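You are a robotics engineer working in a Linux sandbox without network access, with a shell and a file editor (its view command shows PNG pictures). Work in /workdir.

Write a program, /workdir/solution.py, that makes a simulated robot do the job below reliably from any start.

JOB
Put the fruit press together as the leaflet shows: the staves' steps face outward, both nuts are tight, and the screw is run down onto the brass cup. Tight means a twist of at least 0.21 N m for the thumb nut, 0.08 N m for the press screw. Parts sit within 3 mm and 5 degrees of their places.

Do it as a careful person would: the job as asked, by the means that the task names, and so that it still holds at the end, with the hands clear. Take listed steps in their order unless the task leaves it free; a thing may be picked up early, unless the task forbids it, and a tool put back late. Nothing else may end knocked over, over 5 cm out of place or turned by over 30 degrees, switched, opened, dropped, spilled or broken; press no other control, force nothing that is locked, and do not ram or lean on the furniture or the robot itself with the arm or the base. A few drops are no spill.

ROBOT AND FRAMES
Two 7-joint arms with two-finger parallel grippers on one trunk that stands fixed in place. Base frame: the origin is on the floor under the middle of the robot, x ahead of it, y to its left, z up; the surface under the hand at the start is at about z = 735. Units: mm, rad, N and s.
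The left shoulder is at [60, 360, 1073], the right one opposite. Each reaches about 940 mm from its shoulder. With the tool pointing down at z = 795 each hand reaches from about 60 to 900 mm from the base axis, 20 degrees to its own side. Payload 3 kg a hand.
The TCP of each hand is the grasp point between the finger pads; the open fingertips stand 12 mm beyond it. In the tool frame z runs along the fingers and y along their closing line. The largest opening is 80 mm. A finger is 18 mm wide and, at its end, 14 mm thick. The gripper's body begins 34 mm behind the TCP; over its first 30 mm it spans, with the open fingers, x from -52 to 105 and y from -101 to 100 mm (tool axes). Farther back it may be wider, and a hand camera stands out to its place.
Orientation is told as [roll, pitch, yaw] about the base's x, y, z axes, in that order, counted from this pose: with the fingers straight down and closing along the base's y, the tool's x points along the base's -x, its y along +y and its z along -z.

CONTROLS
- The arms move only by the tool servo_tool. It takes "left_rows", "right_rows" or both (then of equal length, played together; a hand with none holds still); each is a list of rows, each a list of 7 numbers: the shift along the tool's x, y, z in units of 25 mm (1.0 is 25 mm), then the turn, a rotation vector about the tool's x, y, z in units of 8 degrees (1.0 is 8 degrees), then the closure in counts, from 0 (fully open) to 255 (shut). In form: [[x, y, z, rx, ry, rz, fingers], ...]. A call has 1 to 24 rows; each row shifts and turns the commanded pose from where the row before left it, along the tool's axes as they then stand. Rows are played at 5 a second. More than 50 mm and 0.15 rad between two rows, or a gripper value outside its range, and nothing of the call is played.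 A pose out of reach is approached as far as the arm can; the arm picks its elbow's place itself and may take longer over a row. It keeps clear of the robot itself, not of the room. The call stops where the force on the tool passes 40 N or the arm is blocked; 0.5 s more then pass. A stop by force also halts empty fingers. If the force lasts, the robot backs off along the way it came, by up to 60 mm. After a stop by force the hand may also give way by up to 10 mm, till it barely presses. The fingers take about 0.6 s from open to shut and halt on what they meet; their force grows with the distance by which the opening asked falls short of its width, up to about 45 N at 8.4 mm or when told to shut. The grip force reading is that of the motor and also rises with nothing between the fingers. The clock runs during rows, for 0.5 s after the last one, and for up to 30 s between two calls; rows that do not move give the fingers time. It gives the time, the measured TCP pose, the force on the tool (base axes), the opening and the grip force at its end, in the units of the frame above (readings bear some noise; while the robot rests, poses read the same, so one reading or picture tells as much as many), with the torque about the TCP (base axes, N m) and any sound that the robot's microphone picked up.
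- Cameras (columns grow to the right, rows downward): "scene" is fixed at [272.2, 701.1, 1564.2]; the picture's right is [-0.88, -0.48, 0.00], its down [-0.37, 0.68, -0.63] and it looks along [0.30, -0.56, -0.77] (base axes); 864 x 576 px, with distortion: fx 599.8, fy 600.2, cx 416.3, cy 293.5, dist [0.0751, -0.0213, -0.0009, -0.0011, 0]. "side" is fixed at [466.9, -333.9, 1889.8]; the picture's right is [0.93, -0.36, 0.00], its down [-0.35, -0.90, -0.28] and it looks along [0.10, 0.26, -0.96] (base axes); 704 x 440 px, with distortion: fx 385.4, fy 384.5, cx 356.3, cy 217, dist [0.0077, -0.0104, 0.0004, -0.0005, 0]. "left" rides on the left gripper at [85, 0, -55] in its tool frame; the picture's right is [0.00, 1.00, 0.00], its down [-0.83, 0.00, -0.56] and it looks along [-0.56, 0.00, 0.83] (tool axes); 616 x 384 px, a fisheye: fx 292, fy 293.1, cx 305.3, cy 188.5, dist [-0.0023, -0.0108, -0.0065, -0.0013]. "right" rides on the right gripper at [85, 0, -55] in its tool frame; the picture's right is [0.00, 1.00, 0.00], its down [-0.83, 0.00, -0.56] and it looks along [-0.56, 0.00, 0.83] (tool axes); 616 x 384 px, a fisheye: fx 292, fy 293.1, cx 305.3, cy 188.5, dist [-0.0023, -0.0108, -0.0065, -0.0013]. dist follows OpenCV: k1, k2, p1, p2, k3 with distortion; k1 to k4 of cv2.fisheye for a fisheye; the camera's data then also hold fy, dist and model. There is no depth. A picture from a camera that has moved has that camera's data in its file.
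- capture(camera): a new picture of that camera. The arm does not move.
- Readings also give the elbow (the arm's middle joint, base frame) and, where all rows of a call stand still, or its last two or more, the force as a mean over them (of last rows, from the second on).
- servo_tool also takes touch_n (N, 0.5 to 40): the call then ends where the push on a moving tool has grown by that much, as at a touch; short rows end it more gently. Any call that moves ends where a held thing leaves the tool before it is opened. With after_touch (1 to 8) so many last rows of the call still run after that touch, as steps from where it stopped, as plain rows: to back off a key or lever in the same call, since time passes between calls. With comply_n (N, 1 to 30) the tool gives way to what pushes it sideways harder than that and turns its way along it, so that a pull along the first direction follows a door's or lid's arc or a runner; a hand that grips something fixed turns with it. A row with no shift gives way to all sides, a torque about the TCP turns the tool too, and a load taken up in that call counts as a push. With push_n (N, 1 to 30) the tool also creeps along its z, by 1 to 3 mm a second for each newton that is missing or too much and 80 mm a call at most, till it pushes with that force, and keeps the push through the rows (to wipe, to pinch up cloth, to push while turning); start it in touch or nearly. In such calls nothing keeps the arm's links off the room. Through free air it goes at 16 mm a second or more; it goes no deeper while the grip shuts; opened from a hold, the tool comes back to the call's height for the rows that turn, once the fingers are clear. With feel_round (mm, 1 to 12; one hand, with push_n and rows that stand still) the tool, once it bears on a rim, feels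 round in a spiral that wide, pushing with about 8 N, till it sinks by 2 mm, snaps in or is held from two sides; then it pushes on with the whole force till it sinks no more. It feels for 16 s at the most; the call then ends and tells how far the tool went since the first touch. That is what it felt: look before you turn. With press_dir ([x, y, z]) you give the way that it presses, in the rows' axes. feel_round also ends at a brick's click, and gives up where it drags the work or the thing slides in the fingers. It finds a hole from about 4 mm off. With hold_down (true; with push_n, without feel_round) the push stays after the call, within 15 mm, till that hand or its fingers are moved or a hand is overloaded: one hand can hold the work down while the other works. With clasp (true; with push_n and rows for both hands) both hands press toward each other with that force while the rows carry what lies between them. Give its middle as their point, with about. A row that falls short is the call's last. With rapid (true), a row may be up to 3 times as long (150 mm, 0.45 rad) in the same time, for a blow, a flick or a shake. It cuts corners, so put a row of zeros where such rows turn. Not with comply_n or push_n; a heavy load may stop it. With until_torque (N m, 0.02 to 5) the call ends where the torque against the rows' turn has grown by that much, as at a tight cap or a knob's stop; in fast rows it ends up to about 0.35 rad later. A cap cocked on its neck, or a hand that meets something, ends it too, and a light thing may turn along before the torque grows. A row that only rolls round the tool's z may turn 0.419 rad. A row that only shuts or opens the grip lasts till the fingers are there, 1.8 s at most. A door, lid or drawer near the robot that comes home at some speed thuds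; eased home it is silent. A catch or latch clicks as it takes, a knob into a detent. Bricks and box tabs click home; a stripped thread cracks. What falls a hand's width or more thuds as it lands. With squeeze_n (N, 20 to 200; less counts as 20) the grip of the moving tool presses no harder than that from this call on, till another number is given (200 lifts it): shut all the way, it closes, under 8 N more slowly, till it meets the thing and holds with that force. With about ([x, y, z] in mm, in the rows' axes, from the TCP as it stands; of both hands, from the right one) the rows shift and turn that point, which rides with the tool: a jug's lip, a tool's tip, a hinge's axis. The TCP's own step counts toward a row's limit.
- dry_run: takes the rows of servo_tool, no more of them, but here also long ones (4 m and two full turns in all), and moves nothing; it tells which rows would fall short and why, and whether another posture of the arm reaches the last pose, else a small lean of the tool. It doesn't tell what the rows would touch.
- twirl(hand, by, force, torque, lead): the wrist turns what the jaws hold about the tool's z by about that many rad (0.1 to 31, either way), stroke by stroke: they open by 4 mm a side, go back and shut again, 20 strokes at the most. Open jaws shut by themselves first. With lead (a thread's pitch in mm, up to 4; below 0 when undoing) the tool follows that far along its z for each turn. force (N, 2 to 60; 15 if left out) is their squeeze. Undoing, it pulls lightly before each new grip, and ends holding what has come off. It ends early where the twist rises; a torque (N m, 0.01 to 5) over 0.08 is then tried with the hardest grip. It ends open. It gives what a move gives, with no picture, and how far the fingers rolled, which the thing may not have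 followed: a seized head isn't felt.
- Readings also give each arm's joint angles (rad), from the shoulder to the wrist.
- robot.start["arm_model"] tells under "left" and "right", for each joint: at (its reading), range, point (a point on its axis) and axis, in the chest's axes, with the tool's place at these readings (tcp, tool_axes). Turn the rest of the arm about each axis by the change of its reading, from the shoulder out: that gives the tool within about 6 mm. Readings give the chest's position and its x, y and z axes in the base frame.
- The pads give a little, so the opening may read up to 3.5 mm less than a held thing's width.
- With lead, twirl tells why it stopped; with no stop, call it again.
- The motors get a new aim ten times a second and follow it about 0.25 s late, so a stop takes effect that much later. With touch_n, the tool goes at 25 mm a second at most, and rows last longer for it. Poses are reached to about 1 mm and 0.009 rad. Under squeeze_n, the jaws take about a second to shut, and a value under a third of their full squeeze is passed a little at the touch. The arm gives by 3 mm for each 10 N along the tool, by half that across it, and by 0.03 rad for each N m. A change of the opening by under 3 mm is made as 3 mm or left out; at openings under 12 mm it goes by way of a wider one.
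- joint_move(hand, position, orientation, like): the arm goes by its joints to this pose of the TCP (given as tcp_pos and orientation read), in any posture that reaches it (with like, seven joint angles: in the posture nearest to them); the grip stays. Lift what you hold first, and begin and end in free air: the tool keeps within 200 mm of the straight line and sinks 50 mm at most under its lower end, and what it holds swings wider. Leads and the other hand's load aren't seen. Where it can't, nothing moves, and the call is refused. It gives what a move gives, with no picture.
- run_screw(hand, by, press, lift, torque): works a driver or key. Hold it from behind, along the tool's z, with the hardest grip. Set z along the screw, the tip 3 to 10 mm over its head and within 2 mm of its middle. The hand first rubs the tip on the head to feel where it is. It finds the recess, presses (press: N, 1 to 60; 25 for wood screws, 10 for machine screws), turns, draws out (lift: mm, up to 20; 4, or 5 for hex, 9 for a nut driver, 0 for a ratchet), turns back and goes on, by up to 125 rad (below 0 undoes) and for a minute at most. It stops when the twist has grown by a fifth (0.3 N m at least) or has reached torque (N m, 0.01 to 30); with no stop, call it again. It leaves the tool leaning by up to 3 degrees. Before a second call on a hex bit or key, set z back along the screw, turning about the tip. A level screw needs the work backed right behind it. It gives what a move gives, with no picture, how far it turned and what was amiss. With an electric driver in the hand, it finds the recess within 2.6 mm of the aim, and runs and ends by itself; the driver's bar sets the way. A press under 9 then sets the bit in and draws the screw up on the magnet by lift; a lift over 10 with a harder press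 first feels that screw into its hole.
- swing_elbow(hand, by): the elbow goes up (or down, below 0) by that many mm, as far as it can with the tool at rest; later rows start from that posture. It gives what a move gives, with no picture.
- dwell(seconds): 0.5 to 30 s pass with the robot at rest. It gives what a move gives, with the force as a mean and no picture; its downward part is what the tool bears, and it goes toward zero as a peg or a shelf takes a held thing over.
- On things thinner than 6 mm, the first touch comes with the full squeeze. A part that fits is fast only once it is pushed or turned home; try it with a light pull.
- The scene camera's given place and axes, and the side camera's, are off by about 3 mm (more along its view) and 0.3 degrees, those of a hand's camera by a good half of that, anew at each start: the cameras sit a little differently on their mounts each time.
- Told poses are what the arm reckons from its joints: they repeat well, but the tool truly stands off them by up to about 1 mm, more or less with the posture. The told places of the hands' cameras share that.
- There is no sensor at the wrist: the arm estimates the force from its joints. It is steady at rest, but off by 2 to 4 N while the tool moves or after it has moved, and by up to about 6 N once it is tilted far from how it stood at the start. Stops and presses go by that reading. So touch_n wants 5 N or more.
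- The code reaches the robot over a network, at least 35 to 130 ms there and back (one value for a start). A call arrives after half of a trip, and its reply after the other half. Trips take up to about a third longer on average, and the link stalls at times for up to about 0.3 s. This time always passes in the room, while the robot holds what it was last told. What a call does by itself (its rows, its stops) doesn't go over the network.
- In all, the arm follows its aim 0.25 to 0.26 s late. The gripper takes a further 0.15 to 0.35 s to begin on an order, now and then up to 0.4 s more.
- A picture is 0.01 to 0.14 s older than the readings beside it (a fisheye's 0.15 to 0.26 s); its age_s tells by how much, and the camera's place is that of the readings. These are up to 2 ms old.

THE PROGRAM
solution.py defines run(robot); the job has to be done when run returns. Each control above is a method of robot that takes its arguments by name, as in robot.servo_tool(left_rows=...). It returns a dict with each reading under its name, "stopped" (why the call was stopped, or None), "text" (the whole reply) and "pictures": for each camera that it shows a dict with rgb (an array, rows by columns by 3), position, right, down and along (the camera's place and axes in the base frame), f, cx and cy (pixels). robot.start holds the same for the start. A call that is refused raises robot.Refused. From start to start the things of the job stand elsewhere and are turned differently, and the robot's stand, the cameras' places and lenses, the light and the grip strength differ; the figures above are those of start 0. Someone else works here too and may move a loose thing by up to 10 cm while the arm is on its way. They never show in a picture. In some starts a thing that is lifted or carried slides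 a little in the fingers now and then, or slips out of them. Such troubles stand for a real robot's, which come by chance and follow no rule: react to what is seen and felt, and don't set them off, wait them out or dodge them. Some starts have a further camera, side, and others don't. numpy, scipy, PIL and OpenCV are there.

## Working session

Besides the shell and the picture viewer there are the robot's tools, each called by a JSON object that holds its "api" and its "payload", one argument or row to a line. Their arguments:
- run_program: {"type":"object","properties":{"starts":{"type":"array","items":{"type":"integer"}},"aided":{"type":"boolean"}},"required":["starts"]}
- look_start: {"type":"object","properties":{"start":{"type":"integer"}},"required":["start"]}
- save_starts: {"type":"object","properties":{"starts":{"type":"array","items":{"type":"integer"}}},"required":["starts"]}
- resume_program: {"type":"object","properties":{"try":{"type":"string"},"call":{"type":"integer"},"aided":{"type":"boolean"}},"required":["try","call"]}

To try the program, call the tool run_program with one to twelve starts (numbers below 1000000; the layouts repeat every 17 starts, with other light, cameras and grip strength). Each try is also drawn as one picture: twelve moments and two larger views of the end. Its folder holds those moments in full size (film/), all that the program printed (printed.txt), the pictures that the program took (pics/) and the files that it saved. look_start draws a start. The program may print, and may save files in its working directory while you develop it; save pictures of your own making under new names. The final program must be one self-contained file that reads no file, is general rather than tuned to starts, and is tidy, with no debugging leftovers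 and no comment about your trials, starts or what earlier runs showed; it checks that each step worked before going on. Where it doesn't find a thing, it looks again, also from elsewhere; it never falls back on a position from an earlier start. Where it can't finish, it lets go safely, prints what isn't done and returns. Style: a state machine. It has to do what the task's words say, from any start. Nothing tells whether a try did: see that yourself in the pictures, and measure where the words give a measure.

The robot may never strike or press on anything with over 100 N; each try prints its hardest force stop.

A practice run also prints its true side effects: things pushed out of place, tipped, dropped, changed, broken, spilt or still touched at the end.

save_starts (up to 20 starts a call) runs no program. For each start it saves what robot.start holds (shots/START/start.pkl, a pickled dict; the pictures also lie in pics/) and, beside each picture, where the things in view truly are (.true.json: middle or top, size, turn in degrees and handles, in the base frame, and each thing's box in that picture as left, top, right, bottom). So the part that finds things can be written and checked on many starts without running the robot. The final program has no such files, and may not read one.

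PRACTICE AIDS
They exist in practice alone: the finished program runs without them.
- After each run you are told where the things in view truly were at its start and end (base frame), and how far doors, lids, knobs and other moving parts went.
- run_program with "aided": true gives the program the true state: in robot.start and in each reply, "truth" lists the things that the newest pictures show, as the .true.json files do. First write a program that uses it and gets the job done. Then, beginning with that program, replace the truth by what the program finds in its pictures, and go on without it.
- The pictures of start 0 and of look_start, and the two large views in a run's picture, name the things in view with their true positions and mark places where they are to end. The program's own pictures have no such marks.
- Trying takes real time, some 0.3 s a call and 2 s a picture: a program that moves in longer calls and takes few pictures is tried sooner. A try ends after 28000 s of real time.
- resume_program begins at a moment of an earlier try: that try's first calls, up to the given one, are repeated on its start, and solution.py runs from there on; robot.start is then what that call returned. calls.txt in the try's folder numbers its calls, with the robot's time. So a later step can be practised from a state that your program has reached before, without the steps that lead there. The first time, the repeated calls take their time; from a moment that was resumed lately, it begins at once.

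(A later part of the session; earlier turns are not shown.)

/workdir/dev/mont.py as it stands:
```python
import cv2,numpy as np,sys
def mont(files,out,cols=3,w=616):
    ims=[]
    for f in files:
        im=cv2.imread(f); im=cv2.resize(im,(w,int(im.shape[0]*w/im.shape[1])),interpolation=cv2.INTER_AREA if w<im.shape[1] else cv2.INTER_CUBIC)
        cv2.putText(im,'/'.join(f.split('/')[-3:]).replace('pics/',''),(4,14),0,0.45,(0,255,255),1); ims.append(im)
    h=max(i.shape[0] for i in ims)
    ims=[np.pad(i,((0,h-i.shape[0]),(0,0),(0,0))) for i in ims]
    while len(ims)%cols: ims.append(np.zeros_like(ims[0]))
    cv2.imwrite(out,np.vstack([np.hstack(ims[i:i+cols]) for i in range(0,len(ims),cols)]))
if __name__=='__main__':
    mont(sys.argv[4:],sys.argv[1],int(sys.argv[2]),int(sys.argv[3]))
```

View /workdir/out/a.png

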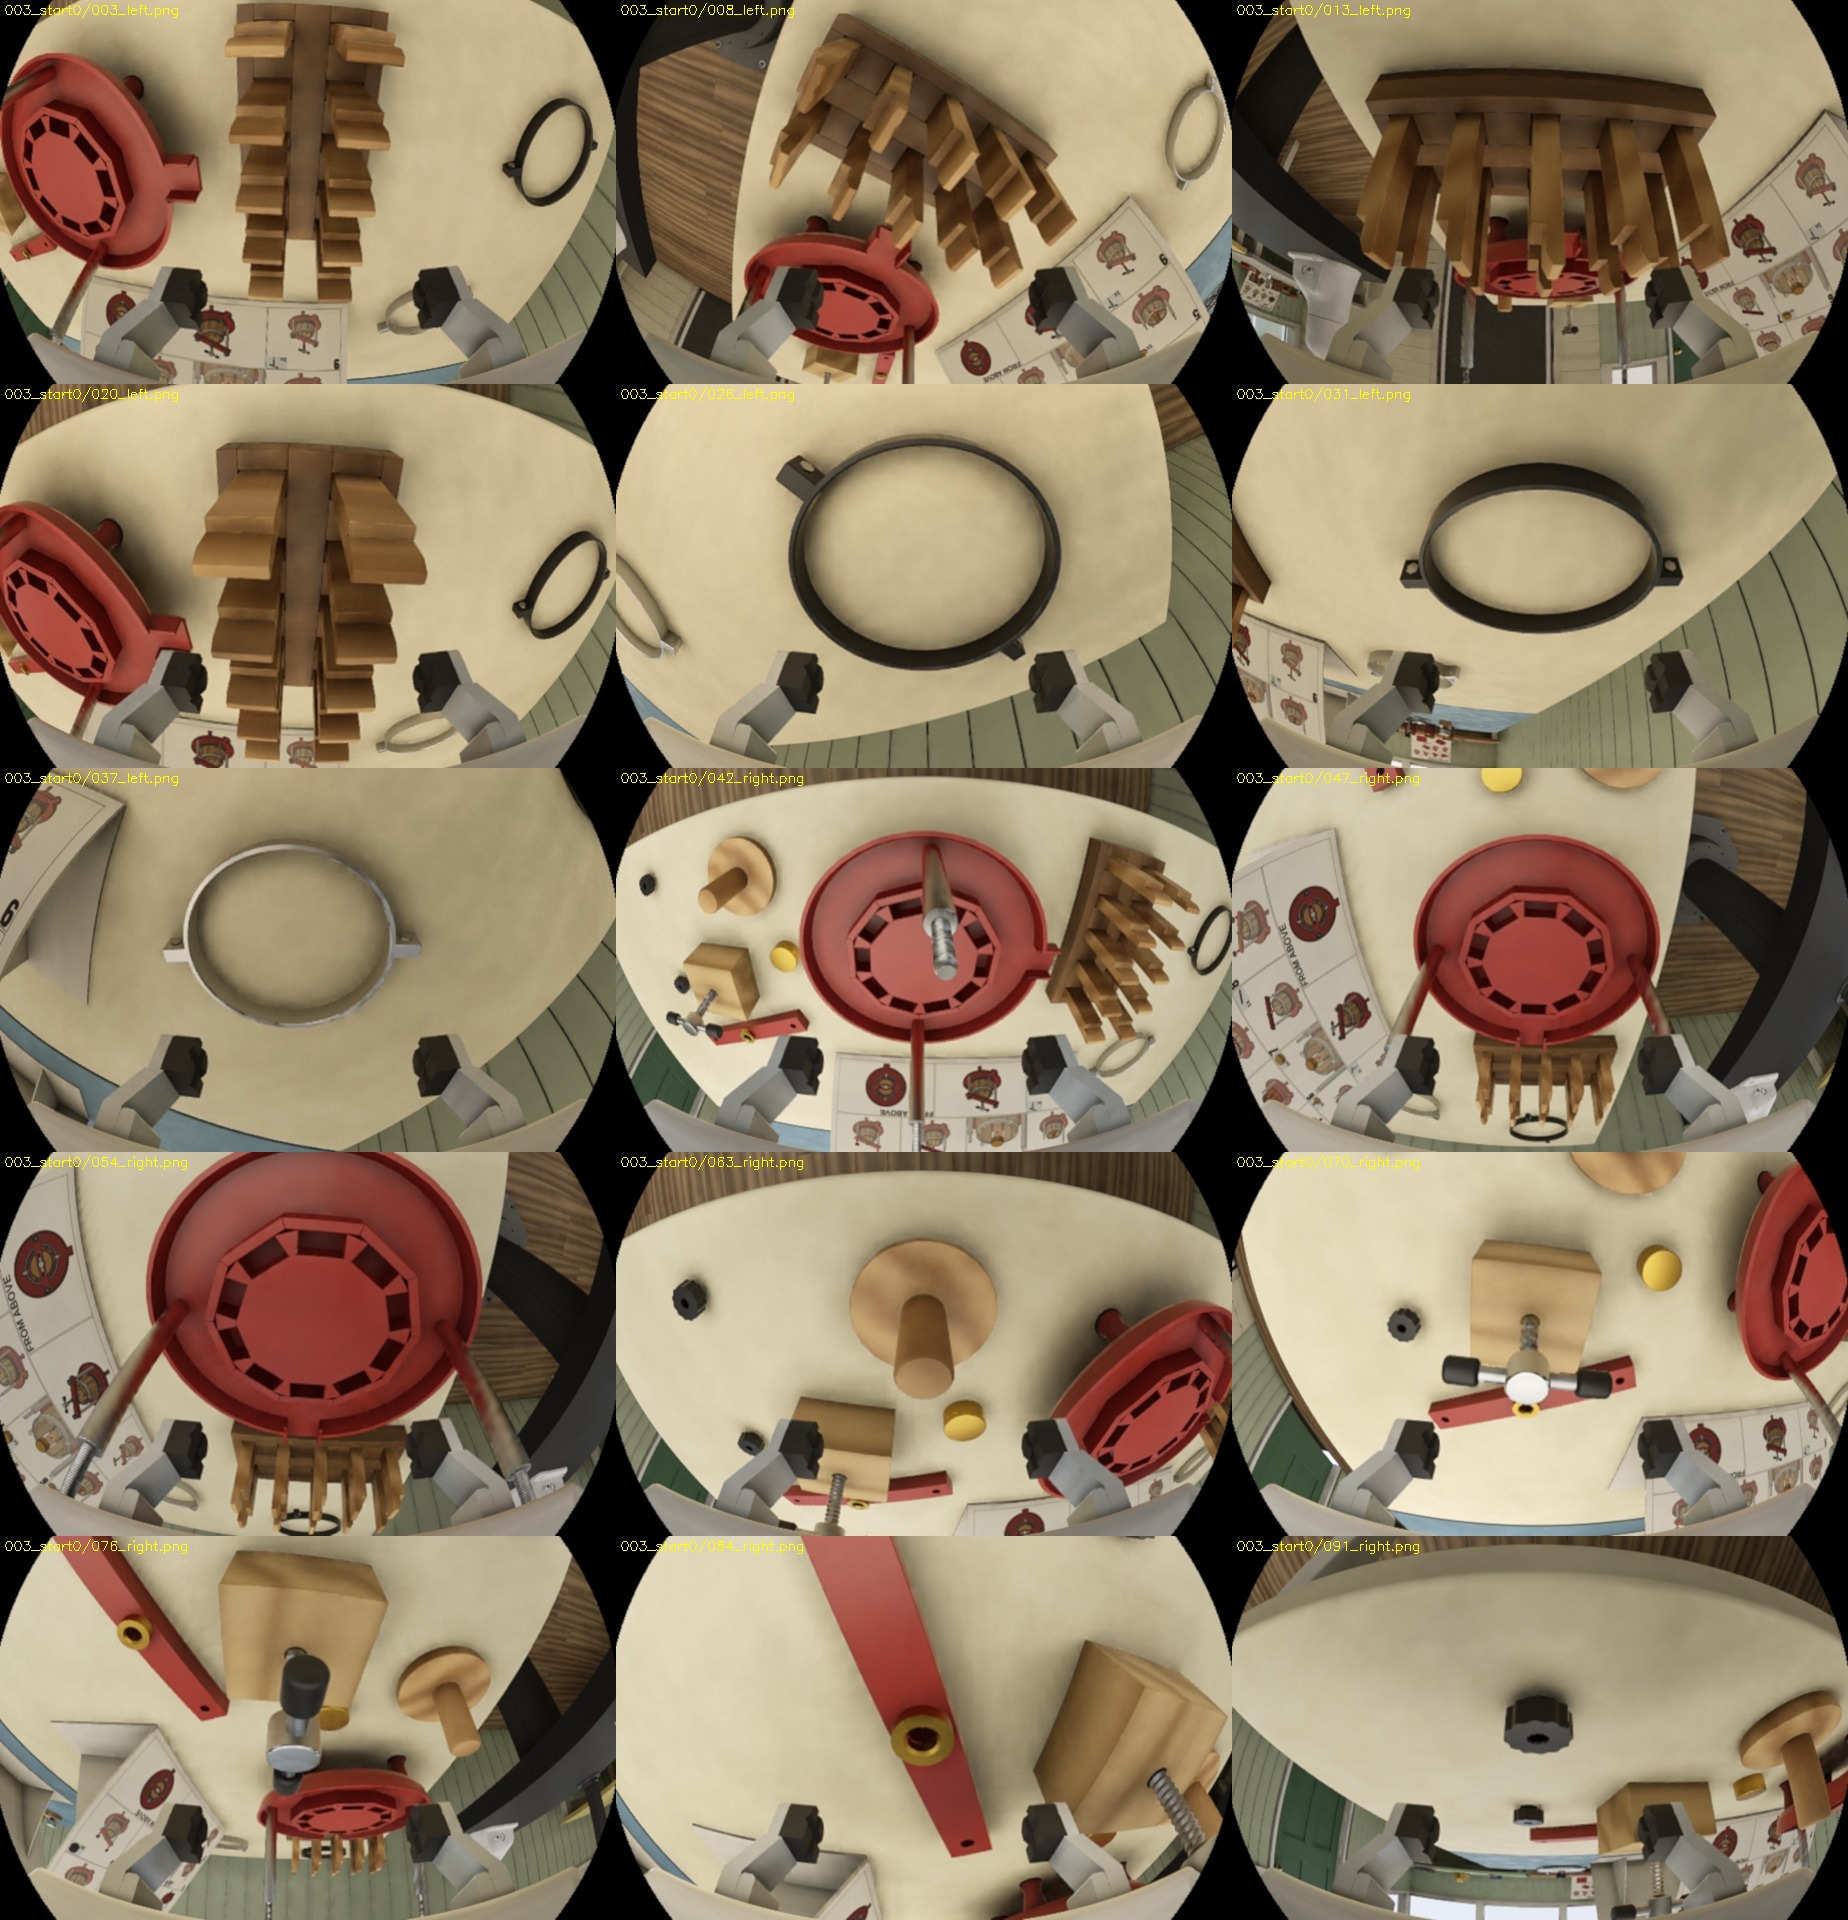

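```bash
cd /workdir && cat > dev/mot.py <<'EOF'
import numpy as np, math
from scipy.spatial.transform import Rotation as Rot
np.set_printoptions(precision=2,suppress=True,linewidth=200)
R0=np.diag([-1.,1,-1])
def ori(yaw=0,tilt=0,roll=0):
    """yaw about z, then tilt about the closing line (positive lifts the camera), roll about tool x"""
    return Rot.from_euler('z',yaw,degrees=True).as_matrix()@Rot.from_euler('yx',[tilt,roll],degrees=True).as_matrix()@R0
def u(a): return np.array([math.cos(math.radians(a)),math.sin(math.radians(a)),0])
Z=np.array([0,0,1.])
class Arm:
    def __init__(s,robot,h,last,yaw=None):
        s.r=robot; s.h=h; s.last=last; s.g=0; s.p,s.R=s.pose(); s.yaw=0; s.yaw=s.yawof(s.R,yaw if yaw is not None else (-67 if h=='left' else 53))
    def yawof(s,R,near):
        q=Rot.from_matrix(R@R0).as_quat(); a=math.degrees(2*math.atan2(q[2],q[3]))
        return near+(a-near+180)%360-180
    def pose(s):
        return np.array(s.last[s.h+'_tcp_pos'],float), Rot.from_euler('xyz',s.last[s.h+'_orientation']).as_matrix()@R0
    def rows(s,p1,R1,yaw1,step=45,astep=0.14):
        p,R=s.p,s.R
        l0=Rot.from_matrix(R@ori(s.yaw).T).as_rotvec(); l1=Rot.from_matrix(R1@ori(yaw1).T).as_rotvec()
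        n=max(1,math.ceil(np.linalg.norm(p1-p)/step),math.ceil(math.hypot(math.radians(yaw1-s.yaw),np.linalg.norm(l1-l0))*1.03/astep))
        out=[];Ri=R
        for i in range(1,n+1):
            Rn=Rot.from_rotvec(l0+(l1-l0)*i/n).as_matrix()@ori(s.yaw+(yaw1-s.yaw)*i/n)
            out.append([float(v) for v in [*(Ri.T@(p1-p)/n/25),*(np.degrees(Rot.from_matrix(Ri.T@Rn).as_rotvec())/8),s.g]]); Ri=Rn
        s.p,s.R,s.yaw=p1,R1,yaw1
        return out
    def show(s,tag,p1=None,R1=None):
        p,R=s.pose(); rep=s.last; h=s.h
        if p1 is None: p1,R1=s.p,s.R
        print(h[0],tag,'t',rep['time'],'at',np.round(p,1),'err',np.round(p-p1,1),np.round(np.degrees(Rot.from_matrix(R@R1.T).as_rotvec()),1),'F',rep[h+'_wrist_force'],'T',rep[h+'_ft_torque'],'w',rep[h+'_gripper_width'],rep[h+'_grip_force'])
        extra=[l for l in rep['text'].split('\n') if not l.startswith(('left','right','time','chest'))]
        if extra: print('     ',extra)
    def sync(s):
        s.p,s.R=s.pose(); s.yaw=s.yawof(s.R,s.yaw)
    def play(s,rows,tag='',**kw):
        p1,R1=s.p,s.R
        for i in range(0,len(rows),24):
            rep=s.r.servo_tool(**{s.h+'_rows':rows[i:i+24]},**kw); s.last.update(rep)
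            if rep['stopped'] or 'push_n' in kw: s.sync(); break
        if tag is not None: s.show(tag,p1,R1)
        return rep
    def seg(s,p1,R1=None,near=None,step=45,astep=0.14):
        if R1 is None: R1=s.R
        return s.rows(np.array(p1,float),R1,s.yawof(R1,s.yaw if near is None else near),step,astep)
    def move(s,p1,R1=None,near=None,step=45,astep=0.14,tag='',**kw):
        return s.play(s.seg(p1,R1,near,step,astep),tag,**kw)
    def still(s,n=1): return [[0,0,0,0,0,0,s.g]]*n
    def grip(s,g,**kw):
        s.g=g; return s.play(s.still(),'grip %d'%g,**kw)
    def dwell(s,t=0.5):
        s.last.update(s.r.dwell(seconds=t)); s.show('dwell')
    def cap(s):
        s.dwell()
        return s.r.capture(camera=s.h)['pictures'][s.h]
    def camto(s,cp,R,**kw):
        return s.move(np.array(cp,float)-R@np.array([85,0,-55.]),R,**kw)
def arms(robot,yl=None,yr=None):
    last=dict(robot.start); return Arm(robot,'left',last,yl),Arm(robot,'right',last,yr)
EOF
cat dev/mot.py > solution.py; cat >> solution.py <<'EOF'
def run(robot):
    L,R=arms(robot)
    R.move([400,-560,1100])
    B=np.array([581.7,-122.2,0]); by=-3.5
    st=[(487,129),(529,127),(571,125),(613,123),(655,121)]
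    for i,(k,off) in enumerate([(90,0),(126,1.5),(162,-1.5),(270,2.5)]):
        phi=by+k; yp=-93
        s=np.array([*st[i],838.5])+3*u(-3)
        L.g=178
        L.move([s[0],s[1],960],ori(yp),yp,tag=None)
        L.move(s+Z*25,tag=None)
        L.move(s,step=10)
        L.grip(255)
        L.move(s+Z*30,step=10,tag=None)
        L.move(s+Z*215,tag=None)
        y=(phi+90+231)%360-231
        t=B+53*u(phi)+off*u(phi+90)
        sh=-3*u(phi+90) if k==162 else 0
        L.move(t+Z*1053,ori(y),y,tag=None)
        L.move(t+Z*905,tag='above')
        L.cap()
        rep=L.move(t+Z*870,step=2,touch_n=6,tag='down')
        L.dwell()
        if L.pose()[0][2]>888:
            rep=L.play(L.still(2),'feel',push_n=10,feel_round=3)
            L.dwell()
        L.cap()
        L.grip(190)
        L.move(L.p*[1,1,0]+Z*980,tag=None)
    L.cap()
EOF
```

```text
(no output)
```

{"api": "run_program", "payload": {
  "starts": [0],
  "aided": true
}}

```text
start 0: the program ran to its end; ended at 115 s after 73 calls; force stops 0; side effects: none; picture: runs/005_start0/film.png
truly, at the start (base frame, mm): press base middle [581.0, -112.0, 837.0], turned 177.0 degrees; stave middle [487.0, 129.0, 793.0], turned -93.0 degrees; stave middle [485.0, 78.0, 793.0], turned -93.0 degrees; stave middle [529.0, 127.0, 793.0], turned -93.0 degrees; stave middle [527.0, 76.0, 793.0], turned -93.0 degrees; stave middle [571.0, 125.0, 793.0], turned -93.0 degrees; stave middle [568.0, 74.0, 793.0], turned -93.0 degrees; stave middle [613.0, 123.0, 793.0], turned -93.0 degrees; stave middle [610.0, 72.0, 793.0], turned -93.0 degrees; stave middle [655.0, 121.0, 793.0], turned -93.0 degrees; stave middle [652.0, 69.0, 793.0], turned -93.0 degrees; wide hoop middle [578.0, 395.0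, 743.0], turned 106.0 degrees; narrow hoop middle [853.0, 285.0, 743.0], turned 122.0 degrees; pressing plate middle [505.0, -325.0, 771.0], turned -95.0 degrees; thrust cup middle [610.0, -289.0, 743.0], turned -116.0 degrees; press beam middle [754.0, -402.0, 748.0], turned -72.0 degrees
truly, at the end (base frame, mm): press base middle [581.0, -112.0, 837.0], turned 177.0 degrees; stave middle [584.0, -66.0, 830.0], turned 176.0 degrees; stave middle [485.0, 78.0, 793.0], turned -93.0 degrees; stave middle [551.0, -75.0, 830.0], turned -148.0 degrees; stave middle [527.0, 76.0, 793.0], turned -93.0 degrees; stave middle [529.0, -102.0, 830.0], turned -111.0 degrees; stave middle [568.0, 74.0, 793.0], turned -93.0 degrees; stave middle [577.0, -178.0, 830.0], turned -4.0 degrees; stave middle [610.0, 72.0, 793.0], turned -93.0 degrees; stave middle [655.0, 121.0, 793.0], turned -93.0 degrees; stave middle [652.0, 69.0, 793.0], turned -93.0 degrees; wide hoop middle [578.0, 395.0, 743.0], turned 106.0 degrees; narrow hoop middle [853.0, 285.0, 743.0], turned 122.0 degrees; pressing plate middle [505.0, -325.0, 771.0], turned -95.0 degrees; thrust cup middle [610.0, -289.0, 743.0], turned -116.0 degrees; press beam middle [754.0, -402.0, 748.0], turned -72.0 degrees
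8 -102.   875.6] err [ -3.    0.  -17.9] [-0.5  0.1 -0.2] F [-0.2, -0.1, 1.1] T [0.13, -0.05, -0.06] w 7.1 45.4
      ['the left tool went since the first touch: [-3.1, 0.4, -17.9]', 'stopped in row 2 (left hand): it sank and bears again, or is held from two sides; the commanded pose is now the measured one']
l dwell t 79.3 at [ 530.8 -102.   875.6] err [0. 0. 0.] [ 0.1 -0.   0.1] F [-0.3, -0.3, 0.7] T [0.1, -0.1, -0.07] w 7.1 45.3
l dwell t 80.4 at [ 530.8 -102.   875.6] err [0. 0. 0.] [ 0.1 -0.   0.1] F [-0.2, -0.1, 0.7] T [0.09, -0.07, -0.04] w 7.1 45.2
l grip 190 t 81.7 at [ 530.8 -102.   875.5] err [ 0.   0.  -0.1] [ 0.1 -0.   0.1] F [-0.1, -0.4, 0.0] T [0.08, -0.08, -0.06] w 20.1 0.0
l  t 87.1 at [615.7 123.  838.1] err [-0.3  0.2 -0.4] [0.  0.1 0. ] F [0.4, -0.4, 0.9] T [0.06, -0.06, -0.04] w 24.1 0.1
l grip 255 t 88.3 at [615.7 123.1 837.7] err [-0.3  0.3 -0.8] [ 0.   0.1 -0.1] F [0.0, -0.2, 0.7] T [0.07, -0.09, -0.04] w 7.1 45.0
l above t 95.7 at [ 581.4 -175.1  906.3] err [0.4 0.2 1.3] [-0.2 -0.2  0.1] F [0.8, -0.9, -1.5] T [0.13, -0.07, -0.2] w 7.1 45.3
l dwell t 96.8 at [ 581.4 -174.8  905.7] err [0.4 0.5 0.7] [-0.1 -0.1  0.1] F [1.4, -1.4, -1.1] T [0.28, -0.01, -0.17] w 7.1 44.2
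l down t 99.2 at [ 581.3 -174.9  892.9] err [ 0.3  0.4 22.9] [-0.1 -0.1  0.1] F [-0.2, 0.1, 0.3] T [-0.04, -0.22, -0.24] w 7.1 44.9
      ["stopped in row 8 (left hand): the force on the tool changed by as much as was asked; the commanded pose now lies on the row's line, as far along as the tool got"]
l dwell t 100.3 at [ 581.3 -174.9  892.9] err [0. 0. 0.] [0. 0. 0.] F [-0.3, 0.1, 0.3] T [-0.03, -0.22, -0.26] w 7.1 44.9
l feel t 108.7 at [ 577.5 -175.6  874.7] err [ -3.8  -0.7 -18.2] [-0.4  0.5 -0.2] F [0.5, -0.7, -0.6] T [0.2, -0.18, -0.38] w 7.1 44.8
      ['the left tool went since the first touch: [-4.0, -0.4, -18.0]', 'stopped in row 2 (left hand): it sank and bears again, or is held from two sides; the commanded pose is now the measured one']
l dwell t 109.8 at [ 577.6 -175.6  874.7] err [0.1 0.  0. ] [-0.  -0.1  0.1] F [0.4, -0.5, -0.6] T [0.21, -0.18, -0.38] w 7.1 45.0
l dwell t 110.9 at [ 577.6 -175.6  874.7] err [0.1 0.  0. ] [-0.  -0.1  0.1] F [0.4, -0.5, -0.7] T [0.21, -0.19, -0.38] w 7.1 45.2
l grip 190 t 112.2 at [ 577.6 -175.6  874.7] err [0.1 0.  0. ] [-0.  -0.1 -0. ] F [0.6, -0.6, -1.0] T [0.21, -0.19, -0.39] w 20.1 0.0
l dwell t 114.5 at [ 577.6 -175.8  979.4] err [ 0.1 -0.2 -0.6] [-0.  -0.1  0.1] F [0.5, -1.1, -0.6] T [0.27, 0.06, -0.37] w 20.1 0.1
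```

```bash
cd /workdir && cut -c1-230 runs/005_start0/printed.txt | head -50; ls runs/005_start0/pics; python3 dev/mont.py out/a.png 3 616 runs/005_start0/pics/0[1-9]*_left.png
```

```text
r  t 2.1 at [ 399.9 -561.2 1100.5] err [-0.1 -1.2  0.5] [0. 0. 0.] F [-0.4, 2.6, 0.6] T [-0.36, 0.03, -0.09] w 80.1 0.0
l  t 7.5 at [490.4 128.7 837.8] err [ 0.4 -0.1 -0.7] [0.1 0.2 0.1] F [1.0, -1.7, -0.1] T [0.28, -0.04, -0.08] w 24.7 0.0
l grip 255 t 8.8 at [490.5 128.7 837.9] err [ 0.5 -0.1 -0.6] [0.1 0.2 0.1] F [1.0, -1.7, 0.2] T [0.29, -0.01, -0.06] w 7.1 44.5
l above t 16.1 at [585.2 -69.8 905.8] err [ 0.3 -0.5  0.8] [-0.1 -0.1  0.1] F [0.7, -0.5, -0.3] T [0.09, -0.14, -0.17] w 7.1 45.0
l dwell t 17.2 at [585.  -69.7 905.5] err [ 0.1 -0.4  0.5] [0.  0.  0.2] F [1.0, -0.2, -1.7] T [-0.01, -0.15, -0.18] w 7.1 44.8
l down t 19.6 at [585.1 -69.7 893.2] err [ 0.2 -0.4 23.2] [0.  0.  0.2] F [-0.6, -2.0, 0.7] T [0.3, -0.16, -0.15] w 7.1 45.0
      ["stopped in row 8 (left hand): the force on the tool changed by as much as was asked; the commanded pose now lies on the row's line, as far along as the tool got"]
l dwell t 20.7 at [585.1 -69.7 893.2] err [0. 0. 0.] [0. 0. 0.] F [-0.6, -1.9, 0.9] T [0.32, -0.13, -0.16] w 7.1 45.1
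l feel t 26.1 at [582.8 -70.1 874.9] err [ -2.3  -0.4 -18.3] [ 0.7 -0.  -0.3] F [0.9, 0.0, 0.5] T [0.21, 0.03, -0.13] w 7.1 45.0
      ['the left tool went since the first touch: [-2.6, -0.1, -18.0]', 'stopped in row 2 (left hand): it sank and bears again, or is held from two sides; the commanded pose is now the measured one']
l dwell t 27.1 at [582.8 -70.1 874.9] err [0. 0. 0.] [-0.  -0.1 -0. ] F [0.7, 0.1, 0.2] T [0.2, 0.04, -0.16] w 7.1 44.7
l dwell t 28.3 at [582.8 -70.1 874.9] err [0. 0. 0.] [-0.  -0.1 -0. ] F [0.7, 0.2, 0.2] T [0.19, 0.04, -0.15] w 7.1 45.2
l grip 190 t 29.4 at [582.8 -70.1 874.8] err [ 0.   0.  -0.1] [-0.  -0.1 -0. ] F [0.8, -0.6, -0.3] T [0.14, 0.03, -0.15] w 20.1 0.0
l  t 36.1 at [532.7 126.3 837.8] err [ 0.7 -0.5 -0.7] [ 0.   0.  -0.2] F [-0.3, 0.0, 0.4] T [0.1, -0.05, -0.18] w 24.1 0.0
l grip 255 t 37.3 at [532.8 126.2 838. ] err [ 0.8 -0.6 -0.5] [-0.1  0.  -0.2] F [-0.3, -0.1, 0.2] T [0.08, -0.05, -0.18] w 7.1 45.1
l above t 43.5 at [552.9 -78.8 905.6] err [ 0.9 -0.5  0.6] [-0.3  0.1 -0.3] F [1.3, -1.2, -1.6] T [0.08, -0.04, -0.3] w 7.1 44.8
l dwell t 44.6 at [552.3 -78.7 904.7] err [ 0.3 -0.4 -0.3] [-0.2  0.1 -0.3] F [1.5, -0.8, -2.6] T [0.06, -0.08, -0.31] w 7.1 45.2
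l down t 48.9 at [551.7 -78.1 875.2] err [-0.3  0.2  5.2] [-0.1  0.2 -0.3] F [0.6, 0.0, 0.4] T [0.14, 0.05, -0.02] w 7.1 44.7
      ["stopped in row 18 (left hand): the force on the tool changed by as much as was asked; the commanded pose now lies on the row's line, as far along as the tool got"]
l dwell t 50.0 at [552.  -78.4 875.2] err [ 0.3 -0.3  0. ] [0.3 0.1 0.1] F [-0.5, 1.2, 0.3] T [0.25, 0.06, -0.02] w 7.1 45.1
l dwell t 51.1 at [552.  -78.5 875.2] err [ 0.3 -0.4  0. ] [0.3 0.1 0.1] F [-0.6, 1.3, 0.2] T [0.27, 0.05, -0.02] w 7.1 44.9
l grip 190 t 52.4 at [551.9 -78.5 875.2] err [ 0.2 -0.4  0. ] [-0.1 -0.1  0.1] F [1.0, -0.8, 0.8] T [0.08, 0.03, -0.11] w 20.1 0.1
l  t 58.2 at [574.2 125.  838.3] err [ 0.2  0.2 -0.2] [ 0.1 -0.3  0.2] F [0.1, -1.2, -0.4] T [0.06, 0.04, -0.12] w 24.1 0.1
l grip 255 t 59.6 at [574.1 125.  838.4] err [ 0.1  0.2 -0.1] [ 0.1 -0.3  0.2] F [0.0, -1.1, -0.2] T [0.04, 0.06, -0.12] w 7.1 45.5
l above t 65.6 at [ 533.7 -101.9  904.9] err [ 0.8 -0.5 -0.1] [-0.3 -0.3  0.2] F [0.1, -1.1, 0.4] T [0.24, 0.06, -0.31] w 7.1 45.3
l dwell t 66.7 at [ 533.6 -101.5  904.6] err [ 0.7 -0.1 -0.4] [-0.1 -0.2  0.3] F [1.7, -1.7, -0.8] T [0.29, 0.16, -0.21] w 7.1 45.1
l down t 69.2 at [ 533.8 -102.   893.5] err [ 0.9 -0.6 23.5] [-0.1 -0.2  0.3] F [-0.4, -1.2, -0.8] T [0.19, -0.12, -0.02] w 7.1 45.2
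      ["stopped in row 9 (left hand): the force on the tool changed by as much as was asked; the commanded pose now lies on the row's line, as far along as the tool got"]
l dwell t 70.3 at [ 533.7 -102.   893.5] err [-0.1  0.   0. ] [0. 0. 0.] F [-0.4, -1.2, -0.5] T [0.21, -0.11, -0.01] w 7.1 45.1
l feel t 78.2 at [ 530.8 -102.   875.6] err [ -3.    0.  -17.9] [-0.5  0.1 -0.2] F [-0.2, -0.1, 1.1] T [0.13, -0.05, -0.06] w 7.1 45.4
      ['the left tool went since the first touch: [-3.1, 0.4, -17.9]', 'stopped in row 2 (left hand): it sank and bears again, or is held from two sides; the commanded pose is now the measured one']
l dwell t 79.3 at [ 530.8 -102.   875.6] err [0. 0. 0.] [ 0.1 -0.   0.1] F [-0.3, -0.3, 0.7] T [0.1, -0.1, -0.07] w 7.1 45.3
l dwell t 80.4 at [ 530.8 -102.   875.6] err [0. 0. 0.] [ 0.1 -0.   0.1] F [-0.2, -0.1, 0.7] T [0.09, -0.07, -0.04] w 7.1 45.2
l grip 190 t 81.7 at [ 530.8 -102.   875.5] err [ 0.   0.  -0.1] [ 0.1 -0.   0.1] F [-0.1, -0.4, 0.0] T [0.08, -0.08, -0.06] w 20.1 0.0
l  t 87.1 at [615.7 123.  838.1] err [-0.3  0.2 -0.4] [0.  0.1 0. ] F [0.4, -0.4, 0.9] T [0.06, -0.06, -0.04] w 24.1 0.1
l grip 255 t 88.3 at [615.7 123.1 837.7] err [-0.3  0.3 -0.8] [ 0.   0.1 -0.1] F [0.0, -0.2, 0.7] T [0.07, -0.09, -0.04] w 7.1 45.0
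l above t 95.7 at [ 581.4 -175.1  906.3] err [0.4 0.2 1.3] [-0.2 -0.2  0.1] F [0.8, -0.9, -1.5] T [0.13, -0.07, -0.2] w 7.1 45.3
l dwell t 96.8 at [ 581.4 -174.8  905.7] err [0.4 0.5 0.7] [-0.1 -0.1  0.1] F [1.4, -1.4, -1.1] T [0.28, -0.01, -0.17] w 7.1 44.2
l down t 99.2 at [ 581.3 -174.9  892.9] err [ 0.3  0.4 22.9] [-0.1 -0.1  0.1] F [-0.2, 0.1, 0.3] T [-0.04, -0.22, -0.24] w 7.1 44.9
      ["stopped in row 8 (left hand): the force on the tool changed by as much as was asked; the commanded pose now lies on the row's line, as far along as the tool got"]
l dwell t 100.3 at [ 581.3 -174.9  892.9] err [0. 0. 0.] [0. 0. 0.] F [-0.3, 0.1, 0.3] T [-0.03, -0.22, -0.26] w 7.1 44.9
l feel t 108.7 at [ 577.5 -175.6  874.7] err [ -3.8  -0.7 -18.2] [-0.4  0.5 -0.2] F [0.5, -0.7, -0.6] T [0.2, -0.18, -0.38] w 7.1 44.8
      ['the left tool went since the first touch: [-4.0, -0.4, -18.0]', 'stopped in row 2 (left hand): it sank and bears again, or is held from two sides; the commanded pose is now the measured one']
l dwell t 109.8 at [ 577.6 -175.6  874.7] err [0.1 0.  0. ] [-0.  -0.1  0.1] F [0.4, -0.5, -0.6] T [0.21, -0.18, -0.38] w 7.1 45.0
l dwell t 110.9 at [ 577.6 -175.6  874.7] err [0.1 0.  0. ] [-0.  -0.1  0.1] F [0.4, -0.5, -0.7] T [0.21, -0.19, -0.38] w 7.1 45.2
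l grip 190 t 112.2 at [ 577.6 -175.6  874.7] err [0.1 0.  0. ] [-0.  -0.1 -0. ] F [0.6, -0.6, -1.0] T [0.21, -0.19, -0.39] w 20.1 0.0
l dwell t 114.5 at [ 577.6 -175.8  979.4] err [ 0.1 -0.2 -0.6] [-0.  -0.1  0.1] F [0.5, -1.1, -0.6] T [0.27, 0.06, -0.37] w 20.1 0.1
000_left.json
000_left.png
000_right.json
000_right.png
000_scene.json
000_scene.png
000_side.json
000_side.png
014_left.json
014_left.png
021_left.json
021_left.png
035_left.json
035_left.png
040_left.json
040_left.png
054_left.json
054_left.png
062_left.json
062_left.png
077_left.json
077_left.png
084_left.json
084_left.png
089_left.json
089_left.png
```

View /workdir/out/a.png

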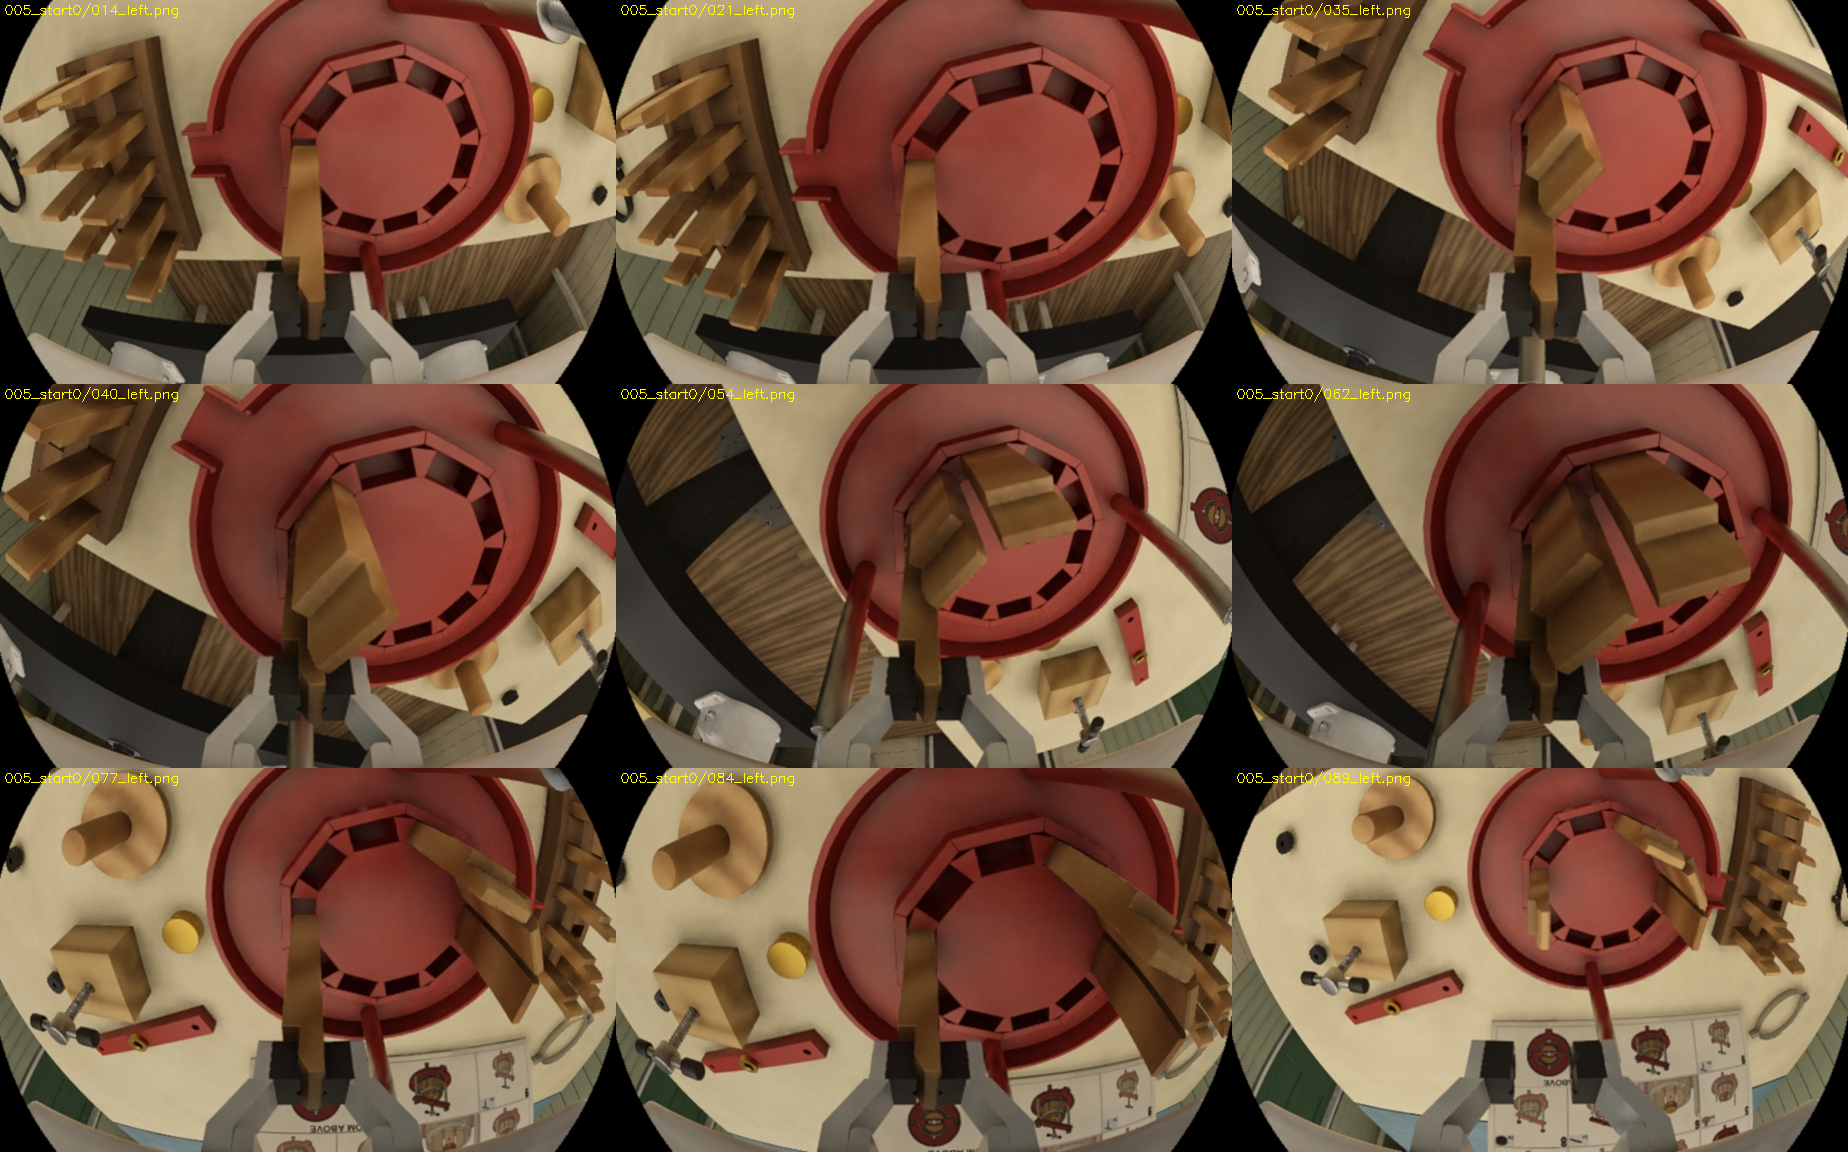

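```bash
cd /workdir && python3 dev/mont.py out/a.png 3 616 runs/004_start0/pics/0[3-9]*.png; grep -n "t " runs/004_start0/printed.txt | cut -c1-130 | sed -n 20,80p
```

```text
20:left move t 20.1 to [ 520.  100. 1000.] err [-0.5  0.2  0.9] [ 0.11 -0.   -0.41] F [0.4, -0.6, 0.6] T [0.23, 0.04, -0.16] w 80.
21:left dwell t 21.2 to [ 520.  100. 1000.] err [0.4 0.1 0.5] [ 0.06  0.11 -0.18] F [0.5, -1.0, -0.1] T [0.27, 0.04, -0.15] w 80.1
22:left move t 22.6 to [ 560.  130. 1040.] err [0.  0.3 0.8] [-0.1  -0.06  0.13] F [-0.1, -0.6, -1.3] T [-0.12, -0.26, -0.32] w 80
23:left move t 24.0 to [ 520.  100. 1000.] err [ 0.1 -0.8  0.7] [ 0.11 -0.   -0.18] F [1.2, -0.6, -1.3] T [0.22, 0.16, -0.15] w 80
24:left dwell t 25.1 to [ 520.  100. 1000.] err [ 0.3 -0.5  0.9] [0.  0.  0.1] F [1.2, -0.3, -1.4] T [0.17, 0.16, -0.17] w 80.1 0.
25:left move t 26.5 to [ 560.  130. 1040.] err [-0.1  0.1  0.4] [-0.15 -0.09  0.01] F [-0.7, -1.6, -1.6] T [0.18, -0.09, -0.2] w 8
26:left move t 27.9 to [ 520.  100. 1000.] err [ 0.  -0.5  0.4] [-0.   -0.11 -0.36] F [1.0, 0.0, -1.4] T [0.25, 0.12, -0.14] w 80.
27:left dwell t 29.0 to [ 520.  100. 1000.] err [ 0.2 -0.3  0.5] [ 0.    0.   -0.18] F [0.9, 0.0, -1.3] T [0.25, 0.11, -0.14] w 80
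28:left move t 32.0 to [ 560.   40. 1100.] err [ 0.1 -0.8  0.3] [-0.06  0.    0.  ] F [0.8, 0.8, -2.6] T [-0.04, 0.0, -0.36] w 80.
29:right move t 34.2 to [ 560. -200. 1100.] err [-0.9 -1.  -0.1] [ 0.11 -0.11  0.  ] F [0.4, 0.9, -0.5] T [-0.08, 0.15, -0.19] w 8
30:right move t 38.1 to [ 560. -170. 1120.] err [ 0.  -0.4 -0.1] [-0.1  -0.11 -0.12] F [0.5, 2.1, 2.1] T [-0.51, 0.03, -0.06] w 80
31:right dwell t 39.2 to [ 560. -170. 1120.] err [ 0.  -0.4 -0.2] [-0.1  -0.11 -0.12] F [0.7, 2.0, 2.3] T [-0.52, 0.04, -0.05] w 8
32:left move t 41.1 to [ 560.   40. 1100.] err [ 0.1 -0.1  0.2] [ 0.    0.16 -0.09] F [1.0, -0.9, -0.1] T [0.15, 0.1, -0.2] w 80.1
33:right dwell t 42.2 to [ 560. -170. 1120.] err [ 0.  -0.4 -0.2] [-0.1  -0.11 -0.12] F [0.5, 2.1, 2.2] T [-0.52, 0.03, -0.07] w 8
34:left move t 44.2 to [ 560.   40. 1100.] err [ 0.1 -0.6  0.2] [ 0.11  0.23 -0.18] F [1.0, -1.0, -0.5] T [0.3, -0.02, -0.18] w 80
35:right dwell t 45.3 to [ 560. -170. 1120.] err [ 0.  -0.4 -0.2] [-0.1  -0.11 -0.12] F [0.6, 2.0, 2.2] T [-0.53, 0.04, -0.05] w 8
36:left move t 52.3 to [ 560.   40. 1100.] err [ 0.3 -0.1  0.4] [-0.29  0.11  0.18] F [-0.2, -1.1, -0.6] T [0.29, -0.18, -0.38] w 
37:right dwell t 53.4 to [ 560. -170. 1120.] err [ 0.  -0.5 -0.2] [-0.1  -0.11 -0.12] F [-0.8, 0.8, 1.8] T [-0.31, -0.23, -0.02] w
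38:left move t 56.6 to [ 560.   40. 1100.] err [-0.1 -0.1  0.4] [ 0.11 -0.   -0.11] F [0.5, 0.2, 0.0] T [0.01, -0.14, -0.28] w 80.
39:left grip 100 t 58.0 to [ 560.   40. 1100.] err [ 0.  -0.2  0.5] [ 0.11 -0.   -0.11] F [0.6, 0.1, -0.3] T [0.06, -0.13, -0.27] 
40:left grip 160 t 59.2 to [ 560.   40. 1100.] err [ 0.  -0.2  0.5] [ 0.11 -0.   -0.11] F [0.6, 0.1, -0.4] T [0.08, -0.13, -0.27] 
41:left grip 180 t 60.4 to [ 560.   40. 1100.] err [ 0.  -0.2  0.5] [ 0.11 -0.   -0.11] F [0.6, 0.1, -0.3] T [0.06, -0.13, -0.28] 
42:left grip 255 t 61.6 to [ 560.   40. 1100.] err [ 0.  -0.2  0.5] [ 0.11 -0.   -0.11] F [0.6, 0.1, -0.4] T [0.05, -0.12, -0.26] 
43:left grip 180 t 62.8 to [ 560.   40. 1100.] err [ 0.  -0.2  0.5] [ 0.11 -0.   -0.11] F [0.5, 0.1, -0.3] T [0.05, -0.14, -0.28] 
44:left move t 65.8 to [487.5 129.5 900. ] err [-0.3  0.1 -0.9] [ 0.29 -0.01 -0.02] F [2.3, -1.6, -1.1] T [0.2, 0.05, -0.07] w 24.
45:left dwell t 67.1 to [487.5 129.5 900. ] err [-0.2 -0.3 -0.5] [ 0.29 -0.01  0.21] F [2.0, -1.8, -1.3] T [0.27, 0.04, -0.11] w 2
46:left move t 68.8 to [487.5 129.5 836. ] err [-0.7 -0.2 -0.5] [-0.13 -0.22  0.21] F [0.1, -0.2, 0.3] T [0.14, -0.2, 0.06] w 24.0
47:left dwell t 69.9 to [487.5 129.5 836. ] err [-0.7 -0.3 -0.3] [-0.13 -0.22  0.21] F [0.1, -0.3, 0.2] T [0.15, -0.2, 0.07] w 24.
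48:left grip 255 t 71.2 to [487.5 129.5 836. ] err [-1.1 -0.3 -0.1] [-0.11  0.12  0.21] F [-1.3, 0.6, 0.3] T [-0.02, 0.04, -0.03] 
49:left dwell t 72.3 to [487.5 129.5 836. ] err [-1.1 -0.3 -0.1] [-0.11  0.12  0.21] F [-1.3, 0.6, 0.3] T [-0.02, 0.04, -0.03] w 1
50:left move t 73.8 to [487.5 129.5 876. ] err [0.  0.1 0.3] [-0.13 -0.22  0.21] F [0.2, -1.0, 0.1] T [0.24, -0.13, -0.45] w 7.1 4
51:left dwell t 74.9 to [487.5 129.5 876. ] err [0.  0.1 0.1] [-0.13 -0.22  0.21] F [0.1, -0.9, 0.1] T [0.25, -0.14, -0.46] w 7.1 
52:left move t 76.2 to [ 487.5  129.5 1000. ] err [ 0.2 -0.1 -0.3] [-0.16  0.24  0.21] F [-0.1, -0.9, -1.7] T [0.14, -0.12, -0.26]
53:left dwell t 77.3 to [ 487.5  129.5 1000. ] err [ 0.  -0.2 -0.5] [-0.16  0.18  0.1 ] F [-0.6, -1.2, -1.5] T [0.23, -0.18, -0.27
54:left move t 80.4 to [ 560.   20. 1130.] err [-0.3 -0.1 -0.8] [-0.11  0.   -0.4 ] F [-0.7, -0.3, -2.0] T [0.02, -0.13, -0.11] w 
55:right dwell t 81.5 to [ 560. -170. 1120.] err [ 0.  -0.6 -0.2] [-0.1  -0.11 -0.12] F [0.8, 2.0, 2.2] T [-0.56, 0.04, 0.18] w 80
56:left dwell t 82.8 to [ 560.   20. 1130.] err [-0.2 -0.4 -0.7] [ 0.    0.   -0.29] F [-0.2, -0.1, -1.8] T [0.06, -0.1, -0.09] w 
57:left move t 85.9 to [ 560.   20. 1130.] err [-0.5  0.4 -0.8] [-0.11 -0.    0.5 ] F [0.3, -0.5, -2.0] T [0.12, -0.22, -0.23] w 7
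58:right dwell t 87.0 to [ 560. -170. 1120.] err [ 0.  -0.4 -0.2] [-0.1  -0.11 -0.12] F [1.7, 1.7, 1.5] T [-0.43, 0.16, 0.27] w 80
```

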